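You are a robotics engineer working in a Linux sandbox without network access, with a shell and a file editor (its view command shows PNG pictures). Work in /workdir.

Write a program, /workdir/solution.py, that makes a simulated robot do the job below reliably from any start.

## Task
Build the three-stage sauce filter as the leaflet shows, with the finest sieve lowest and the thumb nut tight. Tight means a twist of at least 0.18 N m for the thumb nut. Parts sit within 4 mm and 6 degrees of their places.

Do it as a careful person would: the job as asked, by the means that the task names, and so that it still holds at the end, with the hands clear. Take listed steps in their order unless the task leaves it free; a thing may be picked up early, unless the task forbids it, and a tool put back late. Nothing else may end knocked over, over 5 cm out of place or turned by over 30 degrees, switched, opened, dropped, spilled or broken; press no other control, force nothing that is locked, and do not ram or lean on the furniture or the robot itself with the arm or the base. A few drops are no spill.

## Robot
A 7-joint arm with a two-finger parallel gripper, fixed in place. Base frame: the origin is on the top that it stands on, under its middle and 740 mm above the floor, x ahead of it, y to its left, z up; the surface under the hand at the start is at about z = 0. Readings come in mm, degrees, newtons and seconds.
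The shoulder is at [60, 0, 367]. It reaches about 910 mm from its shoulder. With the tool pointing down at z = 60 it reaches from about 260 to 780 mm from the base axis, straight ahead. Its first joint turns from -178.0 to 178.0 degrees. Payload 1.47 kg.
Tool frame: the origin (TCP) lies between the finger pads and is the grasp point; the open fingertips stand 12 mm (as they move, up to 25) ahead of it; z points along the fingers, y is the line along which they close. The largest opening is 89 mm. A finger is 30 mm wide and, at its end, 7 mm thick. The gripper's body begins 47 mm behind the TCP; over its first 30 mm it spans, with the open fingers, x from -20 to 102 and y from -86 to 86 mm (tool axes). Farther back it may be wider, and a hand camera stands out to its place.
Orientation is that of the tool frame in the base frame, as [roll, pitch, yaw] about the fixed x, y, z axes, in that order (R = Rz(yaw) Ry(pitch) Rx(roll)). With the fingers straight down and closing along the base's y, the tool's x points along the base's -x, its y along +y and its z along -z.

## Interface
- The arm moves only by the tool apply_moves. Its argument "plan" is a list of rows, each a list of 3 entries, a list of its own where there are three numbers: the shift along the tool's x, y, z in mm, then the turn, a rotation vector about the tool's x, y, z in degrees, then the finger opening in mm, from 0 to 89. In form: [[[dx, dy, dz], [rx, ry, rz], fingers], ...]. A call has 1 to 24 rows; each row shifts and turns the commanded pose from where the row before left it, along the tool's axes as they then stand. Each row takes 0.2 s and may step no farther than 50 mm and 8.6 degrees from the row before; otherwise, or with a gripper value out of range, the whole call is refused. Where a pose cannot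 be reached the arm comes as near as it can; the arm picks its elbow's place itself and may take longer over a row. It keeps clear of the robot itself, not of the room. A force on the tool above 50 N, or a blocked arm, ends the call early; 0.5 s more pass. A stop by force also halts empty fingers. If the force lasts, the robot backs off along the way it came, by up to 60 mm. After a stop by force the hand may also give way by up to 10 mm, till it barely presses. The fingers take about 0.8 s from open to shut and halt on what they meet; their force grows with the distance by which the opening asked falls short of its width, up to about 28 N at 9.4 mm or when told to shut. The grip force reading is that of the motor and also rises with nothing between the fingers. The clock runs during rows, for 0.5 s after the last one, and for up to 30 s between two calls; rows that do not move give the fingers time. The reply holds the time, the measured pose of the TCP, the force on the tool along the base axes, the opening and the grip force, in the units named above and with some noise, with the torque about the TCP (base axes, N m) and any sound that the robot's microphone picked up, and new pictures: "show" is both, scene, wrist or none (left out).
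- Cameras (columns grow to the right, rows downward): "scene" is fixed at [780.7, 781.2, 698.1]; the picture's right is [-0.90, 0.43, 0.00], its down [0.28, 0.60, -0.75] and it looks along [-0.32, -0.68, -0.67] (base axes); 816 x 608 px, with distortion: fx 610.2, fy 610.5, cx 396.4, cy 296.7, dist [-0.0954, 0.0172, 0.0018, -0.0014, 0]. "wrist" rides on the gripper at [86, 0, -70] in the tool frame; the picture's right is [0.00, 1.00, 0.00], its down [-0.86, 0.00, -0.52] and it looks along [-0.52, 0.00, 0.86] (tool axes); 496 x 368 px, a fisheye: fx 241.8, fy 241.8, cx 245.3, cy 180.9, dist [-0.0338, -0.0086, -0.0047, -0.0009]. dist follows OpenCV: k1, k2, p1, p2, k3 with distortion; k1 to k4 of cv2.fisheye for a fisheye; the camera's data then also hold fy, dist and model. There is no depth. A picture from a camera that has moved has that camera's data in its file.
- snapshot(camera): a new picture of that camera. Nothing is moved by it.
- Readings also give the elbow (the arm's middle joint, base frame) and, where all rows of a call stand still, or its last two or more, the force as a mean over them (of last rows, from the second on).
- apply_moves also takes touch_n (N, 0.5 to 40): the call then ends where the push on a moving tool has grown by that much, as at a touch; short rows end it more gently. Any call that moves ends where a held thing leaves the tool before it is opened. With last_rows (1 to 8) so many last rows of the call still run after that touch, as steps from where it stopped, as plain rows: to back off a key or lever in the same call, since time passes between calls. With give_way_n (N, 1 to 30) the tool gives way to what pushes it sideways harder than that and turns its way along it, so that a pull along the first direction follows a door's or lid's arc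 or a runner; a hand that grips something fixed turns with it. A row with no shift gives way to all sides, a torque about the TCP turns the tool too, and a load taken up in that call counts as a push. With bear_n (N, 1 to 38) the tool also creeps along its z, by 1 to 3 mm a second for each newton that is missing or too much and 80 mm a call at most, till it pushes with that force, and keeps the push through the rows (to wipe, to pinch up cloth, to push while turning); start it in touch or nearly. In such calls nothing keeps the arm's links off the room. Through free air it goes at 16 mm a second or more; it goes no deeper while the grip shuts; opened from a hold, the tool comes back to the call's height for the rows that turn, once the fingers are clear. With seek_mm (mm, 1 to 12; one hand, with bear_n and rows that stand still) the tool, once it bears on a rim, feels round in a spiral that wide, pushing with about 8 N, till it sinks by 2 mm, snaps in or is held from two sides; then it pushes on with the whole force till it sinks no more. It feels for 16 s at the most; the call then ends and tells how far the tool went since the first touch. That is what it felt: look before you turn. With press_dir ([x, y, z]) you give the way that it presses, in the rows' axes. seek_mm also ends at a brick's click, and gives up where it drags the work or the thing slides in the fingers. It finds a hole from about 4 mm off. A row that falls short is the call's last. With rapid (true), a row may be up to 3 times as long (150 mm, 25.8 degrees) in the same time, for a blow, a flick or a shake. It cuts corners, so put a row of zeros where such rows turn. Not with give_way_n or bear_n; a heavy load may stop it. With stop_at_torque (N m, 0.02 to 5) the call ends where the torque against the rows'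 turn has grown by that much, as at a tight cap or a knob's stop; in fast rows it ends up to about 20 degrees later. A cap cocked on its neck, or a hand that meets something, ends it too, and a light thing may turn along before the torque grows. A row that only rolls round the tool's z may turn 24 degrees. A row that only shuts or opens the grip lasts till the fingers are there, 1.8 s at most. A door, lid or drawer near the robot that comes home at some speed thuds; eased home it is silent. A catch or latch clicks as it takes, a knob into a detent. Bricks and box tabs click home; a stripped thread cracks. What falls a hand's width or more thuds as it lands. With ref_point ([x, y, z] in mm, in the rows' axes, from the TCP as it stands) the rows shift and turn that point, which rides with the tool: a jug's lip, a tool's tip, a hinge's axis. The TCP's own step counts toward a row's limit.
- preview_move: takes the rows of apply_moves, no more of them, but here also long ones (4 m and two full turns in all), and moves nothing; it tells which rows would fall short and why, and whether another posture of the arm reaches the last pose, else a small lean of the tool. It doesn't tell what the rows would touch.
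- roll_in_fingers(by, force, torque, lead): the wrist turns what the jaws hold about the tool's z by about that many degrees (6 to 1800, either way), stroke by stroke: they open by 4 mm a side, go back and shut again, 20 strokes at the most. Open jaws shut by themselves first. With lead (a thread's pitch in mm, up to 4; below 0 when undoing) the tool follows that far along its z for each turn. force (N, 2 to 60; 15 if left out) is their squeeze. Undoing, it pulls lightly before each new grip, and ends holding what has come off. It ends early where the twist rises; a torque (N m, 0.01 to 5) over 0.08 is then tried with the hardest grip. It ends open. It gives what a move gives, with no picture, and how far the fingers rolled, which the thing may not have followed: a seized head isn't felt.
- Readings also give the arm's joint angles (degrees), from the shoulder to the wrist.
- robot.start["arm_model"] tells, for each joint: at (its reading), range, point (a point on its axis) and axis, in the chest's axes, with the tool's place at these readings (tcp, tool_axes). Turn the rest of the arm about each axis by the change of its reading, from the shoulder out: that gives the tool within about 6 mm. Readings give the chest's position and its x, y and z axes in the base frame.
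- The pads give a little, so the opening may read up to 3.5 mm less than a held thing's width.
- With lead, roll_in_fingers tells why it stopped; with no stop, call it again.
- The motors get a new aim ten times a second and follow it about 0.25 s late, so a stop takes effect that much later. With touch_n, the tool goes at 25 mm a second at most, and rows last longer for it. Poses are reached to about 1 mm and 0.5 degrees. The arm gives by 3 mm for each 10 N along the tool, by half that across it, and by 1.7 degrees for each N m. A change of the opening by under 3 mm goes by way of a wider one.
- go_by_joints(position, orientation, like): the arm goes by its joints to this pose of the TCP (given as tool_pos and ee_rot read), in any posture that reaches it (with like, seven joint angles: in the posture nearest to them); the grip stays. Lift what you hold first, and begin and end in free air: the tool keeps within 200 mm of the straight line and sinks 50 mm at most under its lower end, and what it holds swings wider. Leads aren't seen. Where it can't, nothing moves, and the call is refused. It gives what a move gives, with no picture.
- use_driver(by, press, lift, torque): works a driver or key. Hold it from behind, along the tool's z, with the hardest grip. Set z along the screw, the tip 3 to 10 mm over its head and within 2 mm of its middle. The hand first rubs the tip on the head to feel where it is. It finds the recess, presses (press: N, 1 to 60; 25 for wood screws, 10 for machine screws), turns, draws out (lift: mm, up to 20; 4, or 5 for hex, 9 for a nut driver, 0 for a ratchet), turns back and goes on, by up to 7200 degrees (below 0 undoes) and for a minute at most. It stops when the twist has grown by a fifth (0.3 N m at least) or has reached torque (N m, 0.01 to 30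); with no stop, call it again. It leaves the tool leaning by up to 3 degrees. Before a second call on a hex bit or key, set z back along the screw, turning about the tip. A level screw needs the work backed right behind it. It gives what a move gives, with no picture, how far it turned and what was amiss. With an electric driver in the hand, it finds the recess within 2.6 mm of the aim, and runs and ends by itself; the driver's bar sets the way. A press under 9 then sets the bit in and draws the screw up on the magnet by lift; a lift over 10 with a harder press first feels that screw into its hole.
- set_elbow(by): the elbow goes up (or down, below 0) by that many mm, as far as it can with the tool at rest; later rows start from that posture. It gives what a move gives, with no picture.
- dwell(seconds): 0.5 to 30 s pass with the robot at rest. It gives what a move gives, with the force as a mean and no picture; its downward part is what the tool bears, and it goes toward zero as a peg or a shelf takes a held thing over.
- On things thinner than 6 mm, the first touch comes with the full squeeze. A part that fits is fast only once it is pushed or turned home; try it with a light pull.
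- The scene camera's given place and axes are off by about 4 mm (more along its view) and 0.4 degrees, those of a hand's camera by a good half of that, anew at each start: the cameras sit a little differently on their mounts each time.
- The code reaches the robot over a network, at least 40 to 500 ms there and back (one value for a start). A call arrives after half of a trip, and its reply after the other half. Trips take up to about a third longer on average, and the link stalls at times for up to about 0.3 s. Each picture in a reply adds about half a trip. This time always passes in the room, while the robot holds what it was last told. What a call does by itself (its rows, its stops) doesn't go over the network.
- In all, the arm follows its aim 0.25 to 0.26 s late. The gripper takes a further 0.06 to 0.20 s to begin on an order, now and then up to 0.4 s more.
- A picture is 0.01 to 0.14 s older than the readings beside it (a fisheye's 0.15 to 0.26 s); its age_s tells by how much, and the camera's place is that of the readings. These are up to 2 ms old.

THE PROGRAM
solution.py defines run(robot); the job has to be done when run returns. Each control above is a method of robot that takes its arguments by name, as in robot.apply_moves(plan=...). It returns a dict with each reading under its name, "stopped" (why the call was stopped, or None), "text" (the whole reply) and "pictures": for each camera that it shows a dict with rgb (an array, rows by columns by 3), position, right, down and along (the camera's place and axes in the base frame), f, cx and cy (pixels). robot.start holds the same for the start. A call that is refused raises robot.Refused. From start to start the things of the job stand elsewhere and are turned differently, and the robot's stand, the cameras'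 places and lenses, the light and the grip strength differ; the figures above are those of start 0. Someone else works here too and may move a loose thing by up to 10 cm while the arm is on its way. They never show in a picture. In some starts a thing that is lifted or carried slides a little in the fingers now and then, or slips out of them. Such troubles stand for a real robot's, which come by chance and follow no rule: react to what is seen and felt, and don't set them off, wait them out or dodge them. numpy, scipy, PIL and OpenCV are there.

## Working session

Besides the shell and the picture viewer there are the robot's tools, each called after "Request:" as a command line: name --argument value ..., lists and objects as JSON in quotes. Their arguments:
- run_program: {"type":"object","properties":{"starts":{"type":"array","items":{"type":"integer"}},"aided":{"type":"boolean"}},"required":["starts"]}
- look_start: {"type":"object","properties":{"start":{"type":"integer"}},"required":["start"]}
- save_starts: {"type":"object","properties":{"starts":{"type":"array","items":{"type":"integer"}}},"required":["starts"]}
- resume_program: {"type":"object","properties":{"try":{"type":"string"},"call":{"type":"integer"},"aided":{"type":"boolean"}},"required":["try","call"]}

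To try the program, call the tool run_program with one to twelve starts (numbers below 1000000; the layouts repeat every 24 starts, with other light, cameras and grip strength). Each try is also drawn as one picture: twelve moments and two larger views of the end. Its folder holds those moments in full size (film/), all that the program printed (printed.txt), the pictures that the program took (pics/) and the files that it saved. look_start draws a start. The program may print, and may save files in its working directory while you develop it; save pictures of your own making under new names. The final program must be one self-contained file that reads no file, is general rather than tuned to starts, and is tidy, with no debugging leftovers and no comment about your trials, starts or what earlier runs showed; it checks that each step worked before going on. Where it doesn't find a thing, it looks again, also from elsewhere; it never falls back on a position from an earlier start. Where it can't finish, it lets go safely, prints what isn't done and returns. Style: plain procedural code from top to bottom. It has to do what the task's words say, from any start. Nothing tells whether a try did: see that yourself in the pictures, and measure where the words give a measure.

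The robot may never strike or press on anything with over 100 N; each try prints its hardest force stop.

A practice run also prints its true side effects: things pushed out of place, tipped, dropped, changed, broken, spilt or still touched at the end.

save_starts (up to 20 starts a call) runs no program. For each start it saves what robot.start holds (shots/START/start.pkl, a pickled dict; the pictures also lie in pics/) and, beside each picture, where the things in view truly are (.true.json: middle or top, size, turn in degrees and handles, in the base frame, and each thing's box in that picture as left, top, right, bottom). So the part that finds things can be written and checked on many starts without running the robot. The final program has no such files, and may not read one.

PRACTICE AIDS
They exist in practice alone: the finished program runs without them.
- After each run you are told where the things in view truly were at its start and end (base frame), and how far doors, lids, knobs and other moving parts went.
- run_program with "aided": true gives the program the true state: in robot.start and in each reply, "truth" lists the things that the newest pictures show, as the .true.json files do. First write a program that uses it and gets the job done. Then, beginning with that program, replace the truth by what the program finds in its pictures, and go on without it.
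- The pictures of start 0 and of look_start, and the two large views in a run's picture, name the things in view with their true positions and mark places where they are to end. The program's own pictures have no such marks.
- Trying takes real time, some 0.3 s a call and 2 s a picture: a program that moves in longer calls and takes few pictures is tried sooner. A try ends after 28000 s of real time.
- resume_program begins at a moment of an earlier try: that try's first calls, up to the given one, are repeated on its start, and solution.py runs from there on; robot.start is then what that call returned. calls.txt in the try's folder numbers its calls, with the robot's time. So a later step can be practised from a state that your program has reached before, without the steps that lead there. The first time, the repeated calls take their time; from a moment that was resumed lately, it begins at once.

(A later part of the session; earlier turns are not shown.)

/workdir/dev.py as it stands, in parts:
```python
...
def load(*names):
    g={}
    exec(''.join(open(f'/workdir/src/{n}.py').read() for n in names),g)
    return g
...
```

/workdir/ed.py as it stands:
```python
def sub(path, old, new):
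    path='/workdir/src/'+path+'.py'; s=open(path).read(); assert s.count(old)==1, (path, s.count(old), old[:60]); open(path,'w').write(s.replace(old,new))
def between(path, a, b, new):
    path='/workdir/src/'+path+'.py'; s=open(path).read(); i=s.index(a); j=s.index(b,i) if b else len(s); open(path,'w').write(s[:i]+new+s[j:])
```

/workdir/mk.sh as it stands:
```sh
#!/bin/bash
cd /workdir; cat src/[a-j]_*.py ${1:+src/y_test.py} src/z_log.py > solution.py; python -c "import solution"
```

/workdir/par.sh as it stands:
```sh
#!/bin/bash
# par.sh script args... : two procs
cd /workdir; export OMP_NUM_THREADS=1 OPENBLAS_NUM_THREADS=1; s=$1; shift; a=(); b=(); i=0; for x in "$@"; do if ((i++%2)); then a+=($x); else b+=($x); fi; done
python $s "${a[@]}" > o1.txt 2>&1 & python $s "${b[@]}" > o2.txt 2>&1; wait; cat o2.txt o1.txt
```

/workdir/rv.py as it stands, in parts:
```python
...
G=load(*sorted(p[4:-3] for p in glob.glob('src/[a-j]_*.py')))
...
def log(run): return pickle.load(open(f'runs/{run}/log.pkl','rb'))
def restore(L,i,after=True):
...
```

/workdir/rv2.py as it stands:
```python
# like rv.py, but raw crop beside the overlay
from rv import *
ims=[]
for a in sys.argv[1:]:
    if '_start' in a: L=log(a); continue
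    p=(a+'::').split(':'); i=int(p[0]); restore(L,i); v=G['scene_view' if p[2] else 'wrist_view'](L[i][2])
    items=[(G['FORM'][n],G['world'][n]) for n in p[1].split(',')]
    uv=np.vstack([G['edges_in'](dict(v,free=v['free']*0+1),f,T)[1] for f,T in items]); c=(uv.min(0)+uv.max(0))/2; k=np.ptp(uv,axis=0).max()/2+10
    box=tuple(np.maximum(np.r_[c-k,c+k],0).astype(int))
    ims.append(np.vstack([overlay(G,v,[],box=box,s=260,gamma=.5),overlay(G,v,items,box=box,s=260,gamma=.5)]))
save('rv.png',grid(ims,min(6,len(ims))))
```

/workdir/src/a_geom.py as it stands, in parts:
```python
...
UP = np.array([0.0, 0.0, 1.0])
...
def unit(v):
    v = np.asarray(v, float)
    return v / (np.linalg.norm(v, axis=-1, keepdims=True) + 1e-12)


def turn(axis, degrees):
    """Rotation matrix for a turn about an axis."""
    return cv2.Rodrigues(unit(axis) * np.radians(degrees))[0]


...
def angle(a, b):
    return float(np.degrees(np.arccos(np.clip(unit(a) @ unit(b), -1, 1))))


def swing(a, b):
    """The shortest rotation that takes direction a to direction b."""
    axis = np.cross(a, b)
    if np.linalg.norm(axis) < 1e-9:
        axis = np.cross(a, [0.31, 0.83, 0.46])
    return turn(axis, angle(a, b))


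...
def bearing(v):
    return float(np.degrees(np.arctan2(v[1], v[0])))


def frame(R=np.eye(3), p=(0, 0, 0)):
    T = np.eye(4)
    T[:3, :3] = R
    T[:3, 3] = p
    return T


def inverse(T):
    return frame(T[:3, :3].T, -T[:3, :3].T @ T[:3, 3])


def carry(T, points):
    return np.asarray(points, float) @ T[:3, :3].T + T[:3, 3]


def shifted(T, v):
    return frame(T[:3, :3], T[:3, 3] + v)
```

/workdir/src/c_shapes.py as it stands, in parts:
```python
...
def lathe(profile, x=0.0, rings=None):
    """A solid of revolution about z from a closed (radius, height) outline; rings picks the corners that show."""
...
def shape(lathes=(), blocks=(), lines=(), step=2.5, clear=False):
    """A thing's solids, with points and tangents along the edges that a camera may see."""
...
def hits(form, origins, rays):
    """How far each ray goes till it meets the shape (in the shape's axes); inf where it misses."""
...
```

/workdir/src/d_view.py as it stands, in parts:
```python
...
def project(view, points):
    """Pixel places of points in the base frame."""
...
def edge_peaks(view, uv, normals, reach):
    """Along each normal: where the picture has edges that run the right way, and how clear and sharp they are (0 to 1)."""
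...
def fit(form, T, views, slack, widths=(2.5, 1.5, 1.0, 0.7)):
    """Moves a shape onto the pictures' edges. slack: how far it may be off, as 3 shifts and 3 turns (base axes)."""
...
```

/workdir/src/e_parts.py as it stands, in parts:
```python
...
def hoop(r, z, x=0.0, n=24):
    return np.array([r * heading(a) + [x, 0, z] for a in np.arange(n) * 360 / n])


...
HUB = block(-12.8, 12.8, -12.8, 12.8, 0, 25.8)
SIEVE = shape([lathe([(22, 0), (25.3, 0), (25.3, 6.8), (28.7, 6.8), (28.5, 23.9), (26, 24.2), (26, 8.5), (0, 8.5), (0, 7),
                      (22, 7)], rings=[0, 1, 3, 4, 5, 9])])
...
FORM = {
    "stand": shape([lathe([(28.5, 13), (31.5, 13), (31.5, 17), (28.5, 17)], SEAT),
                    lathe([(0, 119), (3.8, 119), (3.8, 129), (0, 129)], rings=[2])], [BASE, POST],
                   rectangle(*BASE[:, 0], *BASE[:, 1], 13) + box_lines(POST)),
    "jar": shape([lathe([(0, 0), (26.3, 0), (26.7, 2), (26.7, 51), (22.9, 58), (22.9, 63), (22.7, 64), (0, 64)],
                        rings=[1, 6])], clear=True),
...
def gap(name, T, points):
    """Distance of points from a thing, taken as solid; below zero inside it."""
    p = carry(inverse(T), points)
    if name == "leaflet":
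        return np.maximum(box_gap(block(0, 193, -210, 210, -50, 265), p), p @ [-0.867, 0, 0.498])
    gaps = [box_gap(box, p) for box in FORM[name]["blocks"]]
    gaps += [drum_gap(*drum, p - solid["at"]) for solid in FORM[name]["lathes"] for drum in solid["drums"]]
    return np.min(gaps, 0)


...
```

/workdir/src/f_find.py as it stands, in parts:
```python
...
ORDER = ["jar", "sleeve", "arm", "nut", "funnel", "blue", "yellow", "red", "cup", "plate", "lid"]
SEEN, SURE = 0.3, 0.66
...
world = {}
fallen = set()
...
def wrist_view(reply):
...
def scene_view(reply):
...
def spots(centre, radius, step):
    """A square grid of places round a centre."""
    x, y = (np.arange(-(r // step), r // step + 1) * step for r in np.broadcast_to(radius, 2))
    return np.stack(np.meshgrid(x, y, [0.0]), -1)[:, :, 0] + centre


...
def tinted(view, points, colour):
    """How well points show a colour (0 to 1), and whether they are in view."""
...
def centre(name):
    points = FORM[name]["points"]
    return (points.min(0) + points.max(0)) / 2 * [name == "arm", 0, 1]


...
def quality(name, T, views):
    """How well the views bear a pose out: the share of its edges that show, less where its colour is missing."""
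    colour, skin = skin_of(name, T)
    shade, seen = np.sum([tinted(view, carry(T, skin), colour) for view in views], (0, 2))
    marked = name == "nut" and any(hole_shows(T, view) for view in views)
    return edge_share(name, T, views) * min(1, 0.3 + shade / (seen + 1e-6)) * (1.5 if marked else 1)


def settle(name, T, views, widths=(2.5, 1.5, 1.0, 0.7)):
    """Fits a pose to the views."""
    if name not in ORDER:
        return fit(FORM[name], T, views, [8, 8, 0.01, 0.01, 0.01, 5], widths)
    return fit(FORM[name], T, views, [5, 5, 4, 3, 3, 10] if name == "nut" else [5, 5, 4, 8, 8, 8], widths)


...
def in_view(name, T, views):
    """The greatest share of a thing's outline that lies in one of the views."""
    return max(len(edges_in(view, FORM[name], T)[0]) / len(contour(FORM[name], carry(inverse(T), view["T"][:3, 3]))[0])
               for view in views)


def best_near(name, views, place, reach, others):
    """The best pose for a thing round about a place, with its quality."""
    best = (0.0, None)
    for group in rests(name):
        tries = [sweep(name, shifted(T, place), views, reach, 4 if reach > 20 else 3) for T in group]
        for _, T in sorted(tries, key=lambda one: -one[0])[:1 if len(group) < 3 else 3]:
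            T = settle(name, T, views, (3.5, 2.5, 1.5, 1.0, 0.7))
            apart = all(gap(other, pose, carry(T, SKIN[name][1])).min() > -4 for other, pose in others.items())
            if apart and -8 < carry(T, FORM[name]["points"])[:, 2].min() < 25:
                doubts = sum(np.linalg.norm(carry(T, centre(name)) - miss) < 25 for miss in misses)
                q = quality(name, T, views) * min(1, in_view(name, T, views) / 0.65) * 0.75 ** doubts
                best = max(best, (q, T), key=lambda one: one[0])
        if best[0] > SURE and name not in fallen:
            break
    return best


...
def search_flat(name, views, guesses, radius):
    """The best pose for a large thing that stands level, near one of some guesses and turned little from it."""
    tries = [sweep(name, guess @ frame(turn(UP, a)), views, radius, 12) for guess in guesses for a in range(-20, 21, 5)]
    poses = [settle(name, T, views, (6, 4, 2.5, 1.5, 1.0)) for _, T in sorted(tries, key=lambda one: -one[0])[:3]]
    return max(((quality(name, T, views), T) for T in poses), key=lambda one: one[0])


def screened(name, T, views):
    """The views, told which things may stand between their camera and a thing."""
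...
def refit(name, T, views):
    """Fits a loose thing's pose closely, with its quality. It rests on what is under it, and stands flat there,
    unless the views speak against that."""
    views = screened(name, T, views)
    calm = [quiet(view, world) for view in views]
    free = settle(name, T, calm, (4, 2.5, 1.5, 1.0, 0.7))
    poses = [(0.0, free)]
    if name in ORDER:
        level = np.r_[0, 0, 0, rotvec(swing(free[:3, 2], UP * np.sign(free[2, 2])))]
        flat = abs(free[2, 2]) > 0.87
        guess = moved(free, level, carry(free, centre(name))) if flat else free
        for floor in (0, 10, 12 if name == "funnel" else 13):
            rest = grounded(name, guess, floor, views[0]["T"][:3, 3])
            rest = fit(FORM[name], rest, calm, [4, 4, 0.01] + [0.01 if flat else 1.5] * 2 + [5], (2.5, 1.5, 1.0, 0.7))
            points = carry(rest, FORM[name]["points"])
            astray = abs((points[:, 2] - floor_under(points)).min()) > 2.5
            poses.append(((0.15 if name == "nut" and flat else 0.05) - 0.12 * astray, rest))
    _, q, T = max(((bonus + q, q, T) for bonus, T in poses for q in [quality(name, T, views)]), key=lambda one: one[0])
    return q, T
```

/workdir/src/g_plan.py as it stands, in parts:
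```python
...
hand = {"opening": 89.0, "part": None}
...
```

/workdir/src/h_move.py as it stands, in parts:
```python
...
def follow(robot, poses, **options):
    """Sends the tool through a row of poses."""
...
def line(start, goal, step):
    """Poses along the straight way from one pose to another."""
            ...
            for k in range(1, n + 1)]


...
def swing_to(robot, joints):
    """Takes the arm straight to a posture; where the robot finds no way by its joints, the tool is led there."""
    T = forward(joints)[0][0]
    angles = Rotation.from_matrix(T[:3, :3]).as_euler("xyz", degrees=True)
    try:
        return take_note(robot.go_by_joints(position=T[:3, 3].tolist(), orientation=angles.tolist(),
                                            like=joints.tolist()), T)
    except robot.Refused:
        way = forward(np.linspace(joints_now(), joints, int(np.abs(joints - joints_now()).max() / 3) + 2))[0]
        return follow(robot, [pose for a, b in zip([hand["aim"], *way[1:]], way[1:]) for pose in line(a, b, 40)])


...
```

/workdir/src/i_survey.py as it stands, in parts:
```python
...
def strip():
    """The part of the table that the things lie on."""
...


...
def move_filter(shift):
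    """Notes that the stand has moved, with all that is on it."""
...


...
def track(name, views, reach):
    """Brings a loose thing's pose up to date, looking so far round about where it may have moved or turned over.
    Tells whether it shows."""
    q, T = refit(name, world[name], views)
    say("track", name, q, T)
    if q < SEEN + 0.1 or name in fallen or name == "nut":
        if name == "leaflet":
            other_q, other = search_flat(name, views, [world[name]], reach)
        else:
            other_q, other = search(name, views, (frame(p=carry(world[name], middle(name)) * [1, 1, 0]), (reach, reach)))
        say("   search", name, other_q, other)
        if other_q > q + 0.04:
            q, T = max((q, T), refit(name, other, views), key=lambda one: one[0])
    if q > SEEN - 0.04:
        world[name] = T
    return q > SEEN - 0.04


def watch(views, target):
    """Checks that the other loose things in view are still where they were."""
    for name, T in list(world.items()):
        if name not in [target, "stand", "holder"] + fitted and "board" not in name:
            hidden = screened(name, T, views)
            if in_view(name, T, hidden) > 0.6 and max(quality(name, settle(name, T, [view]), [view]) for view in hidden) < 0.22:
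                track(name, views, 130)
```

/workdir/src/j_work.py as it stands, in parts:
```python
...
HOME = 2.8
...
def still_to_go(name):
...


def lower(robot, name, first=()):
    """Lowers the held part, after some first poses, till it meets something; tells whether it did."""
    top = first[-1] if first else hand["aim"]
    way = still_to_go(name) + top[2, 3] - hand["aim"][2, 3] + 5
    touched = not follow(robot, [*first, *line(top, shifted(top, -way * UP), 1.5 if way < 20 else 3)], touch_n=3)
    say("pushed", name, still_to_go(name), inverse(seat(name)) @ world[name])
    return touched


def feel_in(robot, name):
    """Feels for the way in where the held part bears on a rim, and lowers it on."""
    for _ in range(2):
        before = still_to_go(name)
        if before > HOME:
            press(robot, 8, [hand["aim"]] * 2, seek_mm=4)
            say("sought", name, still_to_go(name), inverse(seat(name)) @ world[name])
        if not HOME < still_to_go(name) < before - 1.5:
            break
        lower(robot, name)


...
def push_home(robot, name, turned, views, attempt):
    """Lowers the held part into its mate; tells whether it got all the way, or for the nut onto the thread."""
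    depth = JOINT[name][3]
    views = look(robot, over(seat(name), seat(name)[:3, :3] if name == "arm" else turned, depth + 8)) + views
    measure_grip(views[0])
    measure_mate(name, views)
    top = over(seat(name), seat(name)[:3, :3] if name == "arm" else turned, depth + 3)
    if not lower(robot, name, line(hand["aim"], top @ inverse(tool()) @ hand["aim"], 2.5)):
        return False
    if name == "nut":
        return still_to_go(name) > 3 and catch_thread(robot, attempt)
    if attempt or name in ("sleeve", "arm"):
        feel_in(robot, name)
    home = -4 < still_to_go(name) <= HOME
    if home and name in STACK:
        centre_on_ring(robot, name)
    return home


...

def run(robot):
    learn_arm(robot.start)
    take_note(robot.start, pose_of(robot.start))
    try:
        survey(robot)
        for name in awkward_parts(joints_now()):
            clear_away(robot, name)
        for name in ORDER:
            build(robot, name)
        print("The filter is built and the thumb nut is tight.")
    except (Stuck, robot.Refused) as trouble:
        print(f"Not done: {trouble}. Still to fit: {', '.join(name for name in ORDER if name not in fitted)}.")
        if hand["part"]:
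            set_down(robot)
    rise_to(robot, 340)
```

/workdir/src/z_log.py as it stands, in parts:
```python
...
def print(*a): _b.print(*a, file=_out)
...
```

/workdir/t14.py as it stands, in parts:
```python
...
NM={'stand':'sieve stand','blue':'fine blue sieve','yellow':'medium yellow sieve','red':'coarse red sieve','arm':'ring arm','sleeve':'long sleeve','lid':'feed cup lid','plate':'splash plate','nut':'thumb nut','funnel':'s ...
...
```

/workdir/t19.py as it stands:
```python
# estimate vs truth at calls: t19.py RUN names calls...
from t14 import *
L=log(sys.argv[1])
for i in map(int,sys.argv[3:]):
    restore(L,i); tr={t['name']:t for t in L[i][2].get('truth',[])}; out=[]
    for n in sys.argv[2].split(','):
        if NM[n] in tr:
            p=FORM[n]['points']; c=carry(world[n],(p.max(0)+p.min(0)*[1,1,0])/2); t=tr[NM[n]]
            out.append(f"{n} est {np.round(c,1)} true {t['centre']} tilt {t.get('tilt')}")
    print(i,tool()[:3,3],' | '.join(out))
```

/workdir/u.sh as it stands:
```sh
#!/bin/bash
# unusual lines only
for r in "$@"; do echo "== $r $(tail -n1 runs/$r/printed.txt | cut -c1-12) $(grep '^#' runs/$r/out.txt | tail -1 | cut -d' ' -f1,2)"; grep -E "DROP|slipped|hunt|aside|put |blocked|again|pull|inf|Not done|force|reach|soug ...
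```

```bash
cd /workdir && python - <<'E'
from ed import *
sub('j_work','''hand["aim"][2, 3] + 5
    touched = not follow(robot, [*first, *line(top, shifted(top, -way * UP), 1.5 if way < 20 else 3)], touch_n=3)''','''hand["aim"][2, 3] + 12
    touched = not follow(robot, [*first, *line(top, shifted(top, -way * UP), 1.5 if way < 27 else 3)], touch_n=3)''')
sub('j_work','home = -4 < still_to_go(name) <= HOME','home = still_to_go(name) <= HOME')
E
cat > t45.py <<'E'
# track at given calls against truth: t45.py RUN name calls
from t14 import *
def sh(tag,n,q,T): print('  ',tag,f'{q:.2f}',None if T is None else (carry(T,centre(n)).round(1),round(angle(T[:3,2],UP),1)),end='')
G['say']=sh
for a in sys.argv[1:]:
    if '_start' in a: L=log(a); continue
    i,n=a.split(':'); i=int(i); restore(L,i,False); t={t['name']:t for t in L[i][2]['truth']}[NM[n]]
    print(i,n,t['centre'],t['tilt'],end=''); track(n,[wrist_view(L[i][2])],35); sh('=>',n,0,world[n]); print()
E
python t45.py 016_start96 92:red 94:red 101:red 103:red 119:red 122:red 124:red; grep "track red" runs/016_start104/out.txt runs/016_start115/out.txt runs/016_start103/out.txt | cut -c1-100
```

```text
92 red [167.0, 207.0, 13.0] 180   track 0.46 (array([168.3, 207. ,  15.5]), 177.2)      search 0.46 (array([168.3, 207. ,  15.4]), 177.4)   => 0.00 (array([168.3, 207. ,  15.5]), 177.2)
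94 red [167.0, 207.0, 13.0] 180   track 0.46 (array([167.7, 207. ,  12.1]), 180.0)      search 0.50 (array([169.1, 207.5,   8.4]), 6.9)   => 0.00 (array([168. , 206.2,   8.2]), 18.1)
101 red [167.0, 207.0, 13.0] 180   track 0.47 (array([168.4, 206.6,  15.3]), 177.4)      search 0.48 (array([168.6, 206.2,   8.1]), 4.2)   => 0.00 (array([168.4, 206.6,  15.3]), 177.4)
103 red [167.0, 207.0, 13.0] 180   track 0.44 (array([167.7, 207. ,  12.1]), 180.0)      search 0.50 (array([168.7, 208.1,   9.2]), 8.2)   => 0.00 (array([167.3, 207.3,   8.8]), 18.3)
119 red [167.0, 207.0, 13.0] 180   track 0.46 (array([169.3, 208.5,  12.1]), 0.0)      search 0.50 (array([167.6, 207.2,  13.9]), 179.6)   => 0.00 (array([169.3, 208.5,  12.1]), 0.0)
122 red [167.0, 207.0, 13.0] 180   track 0.41 (array([167.7, 206.7,  12.1]), 180.0)      search 0.45 (array([168.3, 206.8,  15.1]), 177.2)   => 0.00 (array([168.2, 206.9,  15. ]), 177.2)
124 red [167.0, 207.0, 13.0] 180   track 0.43 (array([167.8, 206.9,  12.1]), 180.0)      search 0.48 (array([168.3, 207.8,  15.6]), 177.7)   => 0.00 (array([168.2, 207.7,  15.4]), 177.7)
runs/016_start104/out.txt:#28 t94 track red 0.48 [264.2, 85.9, 10.0] tilt 0.0@74 yaw -0.3
runs/016_start104/out.txt:#308 t998 track red 0.54 [208.1, 272.1, 0.0] tilt 0.0@61 yaw 0.1
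runs/016_start104/out.txt:#310 t1017 track red 0.63 [211.6, 274.6, 31.3] tilt 162.7@-129 yaw 43.2
runs/016_start104/out.txt:#328 t1074 track red 0.56 [424.8, 352.0, 31.4] tilt 165.8@-42 yaw 137.1
runs/016_start104/out.txt:#330 t1091 track red 0.56 [424.4, 352.0, 31.3] tilt 165.9@-39 yaw 137.9
runs/016_start104/out.txt:#350 t1162 track red 0.65 [408.1, 341.4, 32.3] tilt 170.0@-114 yaw 50.9
runs/016_start104/out.txt:#367 t1230 track red 0.61 [381.8, 346.7, 32.5] tilt 169.3@-112 yaw 53.9
runs/016_start104/out.txt:#384 t1279 track red 0.45 [392.2, 314.2, 0.0] tilt 0.0@-102 yaw 0.6
runs/016_start104/out.txt:#387 t1296 track red 0.43 [392.2, 313.2, 24.2] tilt 180.0@63 yaw -139.3
runs/016_start104/out.txt:#390 t1305 track red 0.45 [392.2, 313.8, 0.0] tilt 0.0@-120 yaw 128.8
runs/016_start115/out.txt:#70 t244 track red 0.47 [284.1, -66.0, 10.0] tilt 0.0@56 yaw -0.5
runs/016_start115/out.txt:#103 t381 track red 0.38 [418.8, -361.6, 27.4] tilt 177.1@151 yaw -0.7
runs/016_start115/out.txt:#270 t1066 track red 0.54 [348.1, -278.4, 28.7] tilt 90.2@91 yaw -88.8
runs/016_start103/out.txt:#67 t196 track red 0.53 [214.3, -5.7, 10.0] tilt 0.0@72 yaw -0.3
runs/016_start103/out.txt:#100 t321 track red 0.48 [339.8, -63.7, 41.4] tilt 174.0@-105 yaw 27.2
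runs/016_start103/out.txt:#259 t837 track red 0.53 [366.5, 14.6, 10.0] tilt 0.0@33 yaw 0.3
```

```bash
cd /workdir && python rv2.py 016_start104 28:red 310:red 384:red 387:red 390:red 016_start115 103:red; python t19.py 016_start104 red 28 310 384 387 390
```

```text
28 [273.2  88.2 132. ] red est [264.2  85.9  22.1] true [265.0, 86.0, 23.0] tilt 0
310 [223.5 287.7 116.5] red est [209.3 271.8  19.8] true [209.0, 272.0, 13.0] tilt 0
384 [392.9 321.5 121.5] red est [393.  314.4  17.2] true [392.0, 313.0, 13.0] tilt 0
387 [383.1 334.7 112.4] red est [392.5 314.2  14.6] true [392.0, 313.0, 13.0] tilt 0
390 [386.2 319.9 123.8] red est [392.2 313.8  12.1] true [392.0, 313.0, 13.0] tilt 0
```

View /workdir/my/rv.png

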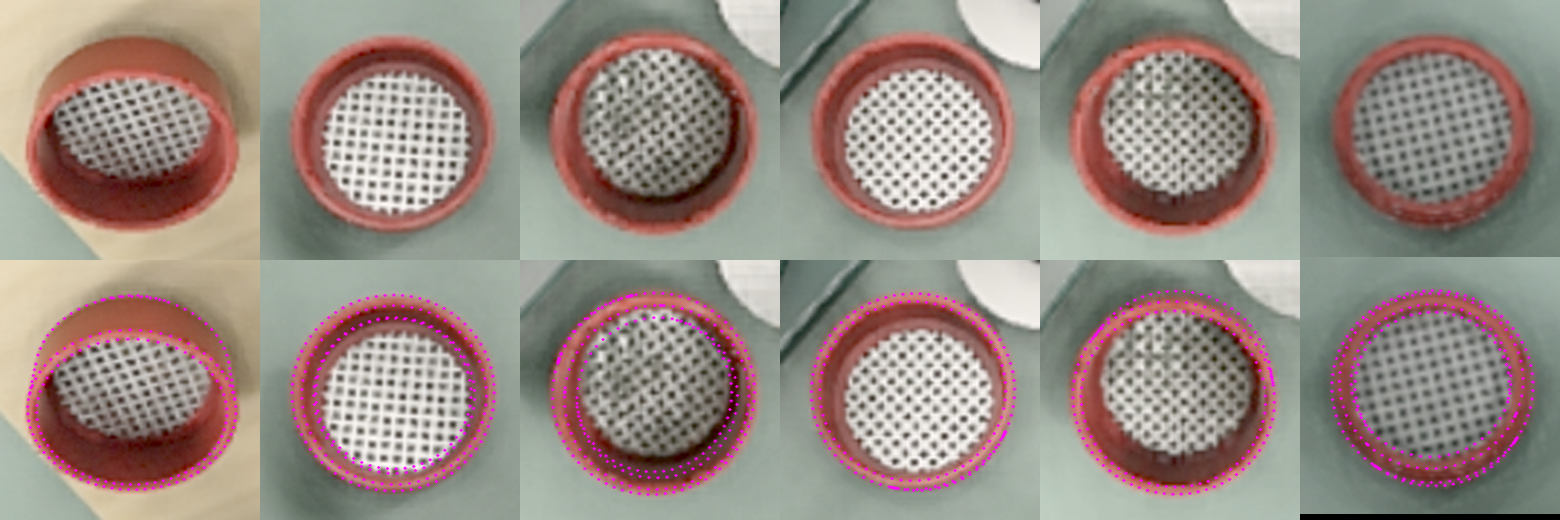

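```bash
cd /workdir && cat > t46.py <<'E'
# collect wrist views of loose flat sieves/cups with truth
from t14 import *
import glob,os
D=[]
for d in sorted(glob.glob('runs/016_*')+glob.glob('runs/015_start8[16]')+glob.glob('runs/014_start4*')):
    L=log(d[5:]); rng=np.random.default_rng(0)
    for i in range(12,len(L)-1):
        r=L[i][2]
        if 'wrist' not in r.get('pictures',{}): continue
        restore(L,i,False); v=None
        for n in ('blue','yellow','red','cup'):
            t={t['name']:t for t in r.get('truth',[])}.get(NM[n])
            if t is None or t['centre'][2]>36 or 3<t['tilt']<177 or hand['part']==n: continue
            if v is None: v=wrist_view(r)
            c=np.array(t['centre'],float); T=frame(p=c-centre(n)); dist=np.linalg.norm(c-v['T'][:3,3])
            if in_view(n,T,[v])<.8 or dist>450 or angle(c-v['T'][:3,3],v['T'][:3,2])>45: continue
            if t['tilt']<90 and rng.random()>(.6 if dist<260 else .08): continue
            D.append((d[9:],i,n,c,t['tilt'],dist,{k:x for k,x in v.items() if k!='fields'}))
pickle.dump(D,open('my/flat.pkl','wb'))
import collections; print(collections.Counter((x[2],x[4]>90,x[5]<260) for x in D))
E
python t46.py; ls -la my/flat.pkl
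```

```text
Counter({('red', False, np.True_): 49, ('yellow', False, np.True_): 38, ('blue', False, np.True_): 34, ('cup', False, np.True_): 30, ('yellow', False, np.False_): 26, ('red', False, np.False_): 24, ('cup', False, np.False_): 12, ('red', True, np.False_): 11, ('red', True, np.True_): 11, ('blue', False, np.False_): 10})
-rw-r--r-- 1 agent agent 1216867725 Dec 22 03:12 my/flat.pkl
```

```bash
cd /workdir && cat > t47.py <<'E'
from t14 import *
D=[x for x in pickle.load(open('my/flat.pkl','rb')) if x[2]!='cup']
P=[(22, 0), (25.3, 0), (25.3, 6.8), (28.7, 6.8), (28.5, 23.9), (26, 24.2), (26, 8.5),(22,8.5), (0, 8.5), (0, 7),(22, 7)]
def region(n,T,v):
    eye=carry(inverse(T),v['T'][:3,3]); sight=unit(centre(n)-eye); u=unit(np.cross(sight,[.31,.83,.46])); g=spots(np.zeros(3),34,1.5).reshape(-1,3)
    pts=centre(n)+g[:,:1]*u+g[:,1:2]*np.cross(sight,u); rays=unit(pts-eye); d=hits(FORM[n],eye,rays); ok=np.isfinite(d)
    hit=eye+rays*np.where(ok,d,0)[:,None]; want=ok&(np.hypot(hit[:,0],hit[:,1])>21.9)
    sh,seen=tinted(v,carry(T,pts),n); want=want*seen
    return (sh*want).sum()/(np.maximum(sh,want).sum()+1e-6)
out=[]
for run,i,n,c,tilt,dist,v in D:
    v['fields']={}; row=[]
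    for rings in ([1,3,4,5],[0,1,3,4,5,10],[0,1,3,4,5,7,10]):
        FORM[n]=shape([lathe(P,rings=rings)]); qs=[]
        for R in (np.eye(3),turn([0,1,0],180)):
            T=frame(R,c-R@centre(n)); T=fit(FORM[n],T,[v],[4,4,.5,.01,.01,1],(4,2.5,1.5,1,.7)); T2=settle(n,T,[v])
            qs.append((quality(n,T,[v]),quality(n,T2,[v]),region(n,T,v),region(n,T2,v)))
        row.append(qs if tilt<90 else qs[::-1])
    out.append((n,tilt>90,dist<260,np.array(row)))
pickle.dump(out,open('my/flat_res.pkl','wb'))
for key in sorted({o[:3] for o in out}):
    A=np.array([o[3] for o in out if o[:3]==key])
    print(key,len(A))
    for k in range(3):
        t,f=A[:,k,0],A[:,k,1]
        print('   ',k,'true',np.median(t,0),'false',np.median(f,0),'wrong',(f>t).sum(0),'min iou',t[:,2].min().round(2))
E
time python t47.py
```

```text
('blue', False, np.False_) 10
    0 true [0.44 0.45 0.77 0.76] false [0.35 0.41 0.58 0.62] wrong [0 3 0 1] min iou 0.15
    1 true [0.44 0.45 0.77 0.76] false [0.29 0.31 0.56 0.58] wrong [1 1 1 1] min iou 0.15
    2 true [0.47 0.48 0.77 0.77] false [0.29 0.31 0.56 0.57] wrong [1 1 0 1] min iou 0.15
('blue', False, np.True_) 34
    0 true [0.54 0.55 0.85 0.85] false [0.34 0.42 0.59 0.59] wrong [0 2 0 0] min iou 0.71
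    1 true [0.54 0.56 0.85 0.85] false [0.26 0.31 0.59 0.61] wrong [0 0 0 0] min iou 0.71
    2 true [0.52 0.53 0.85 0.85] false [0.26 0.31 0.59 0.61] wrong [0 0 0 0] min iou 0.7
('red', False, np.False_) 24
    0 true [0.51 0.52 0.85 0.85] false [0.4  0.42 0.63 0.65] wrong [3 5 0 0] min iou 0.0
    1 true [0.51 0.52 0.85 0.85] false [0.32 0.33 0.63 0.64] wrong [0 0 0 1] min iou 0.0
    2 true [0.51 0.52 0.85 0.85] false [0.32 0.32 0.63 0.64] wrong [0 0 0 1] min iou 0.0
('red', False, np.True_) 49
    0 true [0.52 0.52 0.9  0.9 ] false [0.35 0.44 0.59 0.6 ] wrong [0 4 0 1] min iou 0.71
    1 true [0.52 0.52 0.9  0.9 ] false [0.26 0.33 0.59 0.6 ] wrong [0 0 0 2] min iou 0.71
    2 true [0.48 0.48 0.9  0.89] false [0.26 0.33 0.59 0.6 ] wrong [0 0 0 3] min iou 0.72
('red', True, np.False_) 11
    0 true [0.41 0.49 0.78 0.7 ] false [0.41 0.42 0.63 0.6 ] wrong [6 2 1 1] min iou 0.66
    1 true [0.39 0.36 0.77 0.76] false [0.41 0.41 0.63 0.6 ] wrong [9 5 0 0] min iou 0.66
    2 true [0.39 0.36 0.77 0.76] false [0.37 0.39 0.65 0.61] wrong [4 3 0 0] min iou 0.66
('red', True, np.True_) 11
    0 true [0.5  0.53 0.86 0.83] false [0.39 0.46 0.64 0.72] wrong [0 0 0 0] min iou 0.83
    1 true [0.43 0.45 0.86 0.84] false [0.39 0.46 0.64 0.72] wrong [0 2 0 0] min iou 0.84
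    2 true [0.43 0.46 0.86 0.84] false [0.33 0.41 0.65 0.74] wrong [0 0 0 0] min iou 0.84
('yellow', False, np.False_) 26
    0 true [0.41 0.43 0.78 0.76] false [0.39 0.44 0.59 0.59] wrong [ 9 11  1  2] min iou 0.0
    1 true [0.41 0.43 0.78 0.76] false [0.31 0.33 0.58 0.62] wrong [4 5 1 4] min iou 0.0
    2 true [0.44 0.45 0.79 0.76] false [0.31 0.33 0.58 0.62] wrong [2 2 1 1] min iou 0.0
('yellow', False, np.True_) 38
    0 true [0.53 0.55 0.78 0.78] false [0.36 0.44 0.57 0.6 ] wrong [0 2 1 1] min iou 0.52
    1 true [0.53 0.55 0.78 0.78] false [0.25 0.31 0.56 0.61] wrong [0 0 0 0] min iou 0.52
    2 true [0.51 0.52 0.78 0.78] false [0.25 0.32 0.56 0.61] wrong [0 0 0 0] min iou 0.53
real	0m50.039s
user	0m42.242s
sys	0m7.673s
```

```bash
cd /workdir && cat > t48.py <<'E'
from t14 import *
D=[x for x in pickle.load(open('my/flat.pkl','rb')) if x[2]!='cup' and x[5]<260]
P=[(22, 0), (25.3, 0), (25.3, 6.8), (28.7, 6.8), (28.5, 23.9), (26, 24.2), (26, 8.5),(22,8.5), (0, 8.5), (0, 7),(22, 7)]
base=shape([lathe(P,rings=[1,3,4,5])])
rs=np.arange(19,24.1,.5)
for inv,zs in ((0,np.arange(4,12.1,1)),(1,np.arange(-1,9.1,1))):
  for nm in ('red','blue','yellow'):
    S=np.zeros((len(zs),len(rs))); N=0
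    for run,i,n,c,tilt,dist,v in [x for x in D if (x[4]>90)==inv and x[2]==nm][:25]:
        v['fields']={}; R=turn([0,1,0],180*inv); T=fit(base,frame(R,c-R@centre(n)),[v],[4,4,.5,.01,.01,1],(4,2.5,1.5,1,.7)); N+=1
        eye=carry(inverse(T),v['T'][:3,3])
        for a,z in enumerate(zs):
            for b,r in enumerate(rs):
                p=hoop(r,z,n=60); q=hoop(r,z,n=60)+np.cross(UP,unit(p))*.3
                e=unit(eye-p); k=(0 if inv else 24.2); top=p+e*((k-z)/e[:,2:]); ok=np.hypot(top[:,0],top[:,1])<(22.2 if inv and z>1 else 26)
                uv=project(v,carry(T,p)); nr=unit(project(v,carry(T,q))-uv)[:,::-1]*[1,-1]
                o,cl=edge_peaks(v,uv,nr,2); S[a,b]+=(cl*np.exp(-.5*(o/.6)**2)).max(1)[ok].sum()/(ok.sum()+5)
    if N: S/=N; print(inv,nm,N,[(float(z),float(rs[S[a].argmax()]),round(float(S[a].max()),2)) for a,z in enumerate(zs)])
E
time python t48.py
```

```text
0 red 25 [(4.0, 23.5, 0.21), (5.0, 23.0, 0.26), (6.0, 22.5, 0.28), (7.0, 22.0, 0.25), (8.0, 21.5, 0.21), (9.0, 21.5, 0.17), (10.0, 21.5, 0.14), (11.0, 21.5, 0.12), (12.0, 21.0, 0.11)]
0 blue 25 [(4.0, 23.0, 0.28), (5.0, 22.5, 0.34), (6.0, 22.5, 0.37), (7.0, 22.0, 0.34), (8.0, 22.0, 0.29), (9.0, 22.0, 0.25), (10.0, 22.0, 0.23), (11.0, 22.0, 0.18), (12.0, 22.0, 0.17)]
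0 yellow 25 [(4.0, 23.5, 0.19), (5.0, 23.0, 0.23), (6.0, 22.5, 0.26), (7.0, 22.5, 0.25), (8.0, 22.0, 0.22), (9.0, 21.0, 0.18), (10.0, 24.0, 0.2), (11.0, 21.5, 0.17), (12.0, 21.5, 0.17)]
1 red 11 [(-1.0, 22.0, 0.28), (0.0, 22.5, 0.3), (1.0, 22.5, 0.29), (2.0, 22.5, 0.28), (3.0, 23.0, 0.33), (4.0, 23.0, 0.26), (5.0, 23.5, 0.3), (6.0, 23.5, 0.23), (7.0, 24.0, 0.28), (8.0, 24.0, 0.21), (9.0, 23.0, 0.19)]<string>:323: RuntimeWarning: invalid value encountered in divide

real	0m15.655s
user	0m13.091s
sys	0m2.565s
```

```bash
cd /workdir && python - <<'E'
import re
s=open('t47.py').read()
s=re.sub(r'P=\[.*\]\n','P=[(22.5,0),(25.3,0),(25.3,6.8),(28.7,6.8),(28.5,23.9),(26,24.2),(26,8.5),(22.5,8.5),(22.5,6),(0,6),(0,5),(22.5,5)]\n',s,1)
s=s.replace('([1,3,4,5],[0,1,3,4,5,10],[0,1,3,4,5,7,10])','([0,1,3,4,5,8],[0,1,3,4,5,8,11])').replace('range(3)','range(2)').replace('>21.9','>22.4')
open('t47.py','w').write(s)
E
python t47.py 2>&1 | grep -v Warn
```

```text
('blue', False, np.False_) 10
    0 true [0.47 0.48 0.79 0.78] false [0.33 0.35 0.54 0.55] wrong [0 1 0 1] min iou 0.15
    1 true [0.47 0.48 0.79 0.78] false [0.31 0.32 0.54 0.53] wrong [0 1 0 1] min iou 0.15
('blue', False, np.True_) 34
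    0 true [0.54 0.55 0.87 0.87] false [0.3  0.37 0.55 0.57] wrong [0 0 0 0] min iou 0.73
    1 true [0.54 0.55 0.87 0.87] false [0.27 0.33 0.55 0.55] wrong [0 0 0 0] min iou 0.73
('red', False, np.False_) 24
    0 true [0.51 0.52 0.87 0.87] false [0.36 0.36 0.58 0.61] wrong [0 0 0 0] min iou 0.0
    1 true [0.51 0.52 0.87 0.87] false [0.33 0.32 0.59 0.6 ] wrong [0 0 0 0] min iou 0.0
('red', False, np.True_) 49
    0 true [0.49 0.5  0.91 0.91] false [0.3  0.36 0.55 0.55] wrong [0 1 0 1] min iou 0.74
    1 true [0.49 0.5  0.91 0.91] false [0.27 0.33 0.54 0.55] wrong [0 0 0 2] min iou 0.74
('red', True, np.False_) 11
    0 true [0.38 0.41 0.82 0.74] false [0.37 0.39 0.61 0.66] wrong [3 4 0 1] min iou 0.64
    1 true [0.38 0.39 0.82 0.8 ] false [0.37 0.39 0.61 0.66] wrong [5 6 1 0] min iou 0.61
('red', True, np.True_) 11
    0 true [0.47 0.49 0.92 0.9 ] false [0.33 0.37 0.65 0.76] wrong [0 0 0 0] min iou 0.89
    1 true [0.43 0.46 0.91 0.88] false [0.33 0.36 0.65 0.76] wrong [0 0 0 0] min iou 0.89
('yellow', False, np.False_) 26
    0 true [0.44 0.45 0.8  0.77] false [0.35 0.37 0.56 0.6 ] wrong [2 0 0 1] min iou 0.0
    1 true [0.44 0.45 0.8  0.77] false [0.32 0.33 0.55 0.59] wrong [3 1 0 1] min iou 0.0
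('yellow', False, np.True_) 38
    0 true [0.52 0.53 0.79 0.79] false [0.29 0.35 0.55 0.59] wrong [0 0 1 2] min iou 0.53
    1 true [0.52 0.53 0.79 0.79] false [0.26 0.32 0.54 0.57] wrong [0 0 0 1] min iou 0.53<stdin>:3: DeprecationWarning: 'count' is passed as positional argument
```

```bash
cd /workdir && rm my/flat.pkl && python - <<'E'
from ed import *
between('e_parts','SIEVE = shape(','BOARD = ','''SIEVE = shape([lathe([(22.5, 0), (25.3, 0), (25.3, 6.8), (28.7, 6.8), (28.5, 23.9), (26, 24.2), (26, 8.5), (22.5, 8.5),
                      (22.5, 6), (0, 6), (0, 5), (22.5, 5)], rings=[0, 1, 3, 4, 5, 8])])
''')
sub('f_find','''def settle(''','''def rim_overlap(name, T, view):
    """How well a sieve's rim, as a view would show it, covers what has the sieve's colour there."""
    eye = carry(inverse(T), view["T"][:3, 3])
    points = centre(name) + spots(np.zeros(3), 34, 1.5).reshape(-1, 3) @ swing(UP, centre(name) - eye).T
    rays = unit(points - eye)
    depth = np.minimum(hits(SIEVE, eye, rays), 1e4)
    shade, seen = tinted(view, carry(T, points), name)
    rim = seen & (abs(np.linalg.norm((eye + depth[:, None] * rays)[:, :2], axis=1) - 26) < 3.6)
    return (shade * rim).sum() / (np.maximum(shade, rim).sum() + 1e-6)


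def loose_quality(name, T, views):
    """The quality of a loose thing's pose. A sieve's colour tells best which way up it has fallen."""
    if name in fallen and FORM[name] is SIEVE:
        return quality(name, T, views) * min(1, 0.2 + max(rim_overlap(name, T, view) for view in views))
    return quality(name, T, views)


def settle(''')
sub('f_find','q = quality(name, T, views) * min(1, in_view','q = loose_quality(name, T, views) * min(1, in_view')
sub('f_find','''    _, q, T = max(((bonus + q, q, T) for bonus, T in poses for q in [quality(name, T, views)]), key=lambda one: one[0])
    return q, T''','''    rated = [(loose_quality(name, T, views), T, bonus) for bonus, T in poses]
    return max(rated, key=lambda one: one[0] + one[2])[:2]''')
E
cat t36.py
```

```text
# replay of the pick looks against truth
from t14 import *
import re
res=[]
for run in sys.argv[1:]:
    L=log(run); txt=open(f'runs/{run}/out.txt').read(); G['say']=note
    for m in re.finditer(r'#(\d+) t\d+ close (\w+)',txt):
        i,n=int(m[1]),m[2]
        j=max(k for k in range(i) if 'scene' in L[k][2].get('pictures',{}))
        restore(L,j,False); hand['reply']=L[j][2]; v=[wrist_view(L[j][2]),scene_view(L[j][2])]
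        if not track(n,v[:1],35) and not track(n,v,35): print(run,i,n,'lost'); continue
        q0=refit(n,world[n],v[:1])[0]
        c=[wrist_view(L[i][2])]; q,T=refit(n,world[n],c); T=refit(n,T,c+v[:1])[1]
        t={t['name']:t for t in L[i][2].get('truth',[])}.get(NM[n])
        if t is None: continue
        p=FORM[n]['points']; c0=(p.max(0)+p.min(0)*[1,1,0])/2
        e=t['centre']-carry(T,c0); a=angle(T[:3,2],UP); tt=t['tilt']
        if n=='sleeve' and abs(180-a-tt)<abs(a-tt): tt=180-tt
        res.append((n,np.linalg.norm(e),abs(a-tt),q))
        if np.linalg.norm(e)>3.2 or abs(a-tt)>4 or min(q,q0)<.33: print(run[4:],i,n,f'hover {q0:.2f} close {q:.2f}',e.round(1),f'{a:.0f}/{tt}')
for n in ORDER:
    a=np.array([r[1:] for r in res if r[0]==n]); print(n,len(a),a.mean(0).round(2),end=' | ')
print()
```

```bash
cd /workdir && cat > t49.py <<'E'
# hover looks with the part taken as fallen: does track keep the right pose?
from t14 import *
import re,collections
cnt=collections.Counter(); bad=collections.Counter()
for run in sys.argv[1:]:
    L=log(run); txt=open(f'runs/{run}/out.txt').read(); S=[]
    G['say']=lambda tag,n,q,T: S.append(f"{tag.strip()} {q:.2f}/{-1 if T is None else angle(T[:3,2],UP):.0f}")
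    for j,n in dict.fromkeys((int(m[1]),m[2]) for m in re.finditer(r'#(\d+) t\d+ track (\w+)',txt)):
        if n not in ORDER or 'scene' not in L[j][2].get('pictures',{}) or n in('sleeve','arm'): continue
        restore(L,j,False); hand['reply']=L[j][2]; t={t['name']:t for t in L[j][2].get('truth',[])}.get(NM[n])
        if t is None or n not in world or np.linalg.norm(carry(world[n],centre(n))-t['centre'])>20: continue
        if n not in fallen and hash((j,n))%2 and 0: continue
        fallen.add(n); S.clear(); ok=track(n,[wrist_view(L[j][2])],35); T=world[n]; a=angle(T[:3,2],UP); e=np.linalg.norm(carry(T,centre(n))-t['centre'])
        cnt[n]+=1
        if not ok or abs(a-t['tilt'])>7 or e>6: bad[n]+=1; print(run[4:],j,n,ok,*S,f"=> {a:.0f} true {t['tilt']} err {e:.1f}",flush=True)
print({n:(bad[n],cnt[n]) for n in cnt})
E
time ./par.sh t49.py $(ls runs | grep -E '^016_')
```

```text
start100 30 plate False track 0.17/0 search 0.15/1 => 0 true 0 err 1.6
start100 88 jar False track 0.00/0 search 0.00/-1 => 0 true 0 err 2.0
start100 259 plate True track 0.54/0 search 0.60/129 => 131 true 0 err 23.8
start100 266 plate True track 0.53/0 search 0.58/129 => 132 true 0 err 23.6
start100 273 plate True track 0.55/0 search 0.59/129 => 131 true 0 err 23.8
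start102 29 nut False track 0.00/0 search 0.00/-1 => 0 true 63 err 3.6
start102 139 jar True track 0.51/2 search 0.60/175 => 175 true 0 err 9.9
start102 139 yellow False track 0.00/0 search 0.00/-1 => 0 true 0 err 13.9
start102 264 cup False track 0.00/0 search 0.00/-1 => 5 true 0 err 1.8
start102 264 plate False track 0.09/0 search 0.20/125 => 0 true 0 err 1.4
start104 214 cup False track 0.00/0 search 0.00/-1 => 0 true 0 err 1.0
start111 55 plate False track 0.00/0 search 0.00/-1 => 0 true 0 err 1.4
start115 122 lid True track 0.41/138 search 0.45/138 => 139 true 142 err 9.3
start115 129 plate False track 0.03/0 search 0.09/123 => 0 true 0 err 0.9
start97 119 lid True track 0.64/171 search 0.62/154 => 171 true 180 err 2.5
start97 137 jar True track 0.44/3 search 0.44/3 => 3 true 0 err 6.2
{'plate': (7, 22), 'yellow': (1, 8), 'cup': (2, 10), 'lid': (2, 21), 'jar': (3, 8), 'nut': (1, 16), 'funnel': (0, 12), 'blue': (0, 13), 'red': (0, 24)}
start112 137 jar True track 0.33/0 search 0.41/1 => 1 true 0 err 7.9
start112 187 lid False track 0.09/0 search 0.14/176 => 0 true 0 err 1.5
start112 210 nut True track 0.44/65 search 0.46/92 => 65 true 94 err 2.1
{'cup': (0, 8), 'red': (0, 18), 'nut': (1, 12), 'jar': (1, 7), 'funnel': (0, 11), 'blue': (0, 5), 'yellow': (0, 6), 'plate': (0, 7), 'lid': (1, 10)}
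real	4m5.377s
user	6m50.511s
sys	0m2.754s
```

```bash
cd /workdir && python - <<'E'
from ed import *
sub('i_survey','''        if other_q > q + 0.04:''','''        if other_q > q + (0.12 if q > SEEN + 0.1 and name != "nut" else 0.04):''')
sub('h_move','''    angles = Rotation.from_matrix(T[:3, :3]).as_euler("xyz", degrees=True)
''','''    yaw = bearing(T[:3, 0])
    rest = turn(UP, -yaw) @ T[:3, :3]
    angles = np.r_[np.degrees([np.arctan2(-rest[1, 2], rest[1, 1]), np.arctan2(-rest[2, 0], rest[0, 0])]), yaw]
''')
E
python - <<'E'
from dev import *
for k in range(5):
    R=Rotation.random().as_matrix() if k<4 else turn(UP,30)@turn([0,1,0],90)@turn([1,0,0],20)
    yaw=bearing(R[:,0]); rest=turn(UP,-yaw)@R
    a=np.r_[np.degrees([np.arctan2(-rest[1, 2], rest[1, 1]), np.arctan2(-rest[2, 0], rest[0, 0])]), yaw]
    print(a,abs(Rotation.from_euler('xyz',a,degrees=True).as_matrix()-R).max())
E
grep -n "Gimbal" -r runs/01*/printed.txt | head -3
```

```text
[-161.65   28.54  104.58] 8.345546476107302e-13
[-108.19  -25.8   -67.58] 4.774514117400486e-13
[  24.16   -8.39 -114.61] 2.636224571972434e-13
[113.91  24.83 107.8 ] 7.28805904515184e-13
[20. 90. 30.] 5.159483951189259e-13
runs/016_start100/printed.txt:1:solution.py:1353: UserWarning: Gimbal lock detected. Setting third angle to zero since it is not possible to uniquely determine all angles.
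runs/016_start101/printed.txt:1:solution.py:1353: UserWarning: Gimbal lock detected. Setting third angle to zero since it is not possible to uniquely determine all angles.
runs/016_start102/printed.txt:1:solution.py:1353: UserWarning: Gimbal lock detected. Setting third angle to zero since it is not possible to uniquely determine all angles.
```

```bash
cd /workdir && python - <<'E'
from ed import *
sub('i_survey','''        if name == "leaflet":
            other_q, other = search_flat(name, views, [world[name]], reach)''','''        if name not in ORDER:
            other_q, other = search_flat(name, screened(name, T, views), [world[name]], reach)''')
sub('i_survey','''    if q > SEEN - 0.04:
        world[name] = T
''','''    if q > SEEN - 0.04 and name == "stand":
        move_filter(T @ inverse(world[name]))
    elif q > SEEN - 0.04:
        world[name] = T
''')
sub('i_survey','[target, "stand", "holder"] + fitted','[target, "holder"] + fitted')
E
cat > t50.py <<'E'
# stand watch on logged two-camera looks
from t14 import *
import re,collections
for run in sys.argv[1:]:
    L=log(run); G['say']=note; qs=[]; out=[]
    for j in range(12,len(L)-1):
        if 'scene' not in L[j][2].get('pictures',{}): continue
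        restore(L,j,False); hand['reply']=L[j][2]; t={t['name']:t for t in L[j][2].get('truth',[])}.get(NM['stand'])
        if hand['part']: continue
        views=[wrist_view(L[j][2]),scene_view(L[j][2])]; T=world['stand']; hid=screened('stand',T,views)
        iv=in_view('stand',T,hid); q=max(quality('stand',settle('stand',T,[v]),[v]) for v in hid); qs.append((iv,q))
        err=lambda: -1 if t is None else np.linalg.norm((carry(world['stand'],[51.35,0,0])-t['centre'])[:2])
        if iv>.6 and q<.22:
            e0=err(); t0=time.time(); ok=track('stand',views,130); out.append(f"{j}:f{len(fitted)} q{q:.2f} {ok} {e0:.0f}->{err():.0f} {time.time()-t0:.0f}s")
        if len(out)>4: break
    qs=np.array(qs); print(run[4:],len(qs),'inview',(qs[:,0]>.6).mean().round(2),'q',np.percentile(qs[qs[:,0]>.6,1],[5,50]).round(2),out,flush=True)
E
time ./par.sh t50.py 016_start96 016_start97 $(ls runs | grep -E '^015_')
```

```text
start96 10 inview 1.0 q [0.09 0.38] ['37:f0 q0.08 True 64->0 1s', '51:f0 q0.12 True 64->2 1s', '53:f0 q0.14 True 64->1 1s', '55:f0 q0.22 True 64->0 1s', '72:f0 q0.11 True 64->1 1s']
Traceback (most recent call last):
  File "/workdir/t50.py", line 11, in <module>
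    iv=in_view('stand',T,hid); q=max(quality('stand',settle('stand',T,[v]),[v]) for v in hid); qs.append((iv,q))
                                 ~~~^^^^^^^^^^^^^^^^^^^^^^^^^^^^^^^^^^^^^^^^^^^^^^^^^^^^^^^^^
  File "/workdir/t50.py", line 11, in <genexpr>
    iv=in_view('stand',T,hid); q=max(quality('stand',settle('stand',T,[v]),[v]) for v in hid); qs.append((iv,q))
                                     ~~~~~~~^^^^^^^^^^^^^^^^^^^^^^^^^^^^^^^^^^^
  File "<string>", line 818, in quality
  File "<string>", line 668, in tinted
KeyError: 'table'
start97 35 inview 0.74 q [0.41 0.54] []
start73 10 inview 0.9 q [0.49 0.5 ] []
start75 13 inview 0.46 q [0.46 0.52] []
start80 20 inview 0.9 q [0.46 0.54] []
start82 15 inview 0.93 q [0.46 0.49] []
start85 14 inview 0.86 q [0.45 0.5 ] []
start95 12 inview 1.0 q [0.52 0.58] []
real	0m32.268s
user	0m30.540s
sys	0m10.086s
```

```bash
cd /workdir && python - <<'E'
from ed import *
sub('j_work','''def run(robot):
    learn_arm''','''def run(robot):
    for knowledge in (world, table, cameras, fallen, misses, fitted):
        knowledge.clear()
    hand.update(opening=89.0, part=None)
    learn_arm''')
E
cat > mkfinal.py <<'E'
import glob,re
head='''"""Builds the three-stage sauce filter.

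The parts are found by fitting their shapes to the edges in the pictures. Each is then taken, measured again in the
fingers, lowered into its mate till it touches, let go and looked at. The thumb nut is turned till its twist is reached.
"""
'''
s=head+''.join(open(f).read() for f in sorted(glob.glob('/workdir/src/[a-j]_*.py')))
s=re.sub(r'(?m)^ *say\(.*\n','',s)
open('/workdir/final.py','w').write(s)
compile(s,'final.py','exec')
print(s.count('\n'),'lines; longest',max(map(len,s.splitlines())))
E
python mkfinal.py; python -m pyflakes final.py 2>&1 | head -3; ./mk.sh
```

```text
1945 lines; longest 129
python3.13: No module named pyflakes
```

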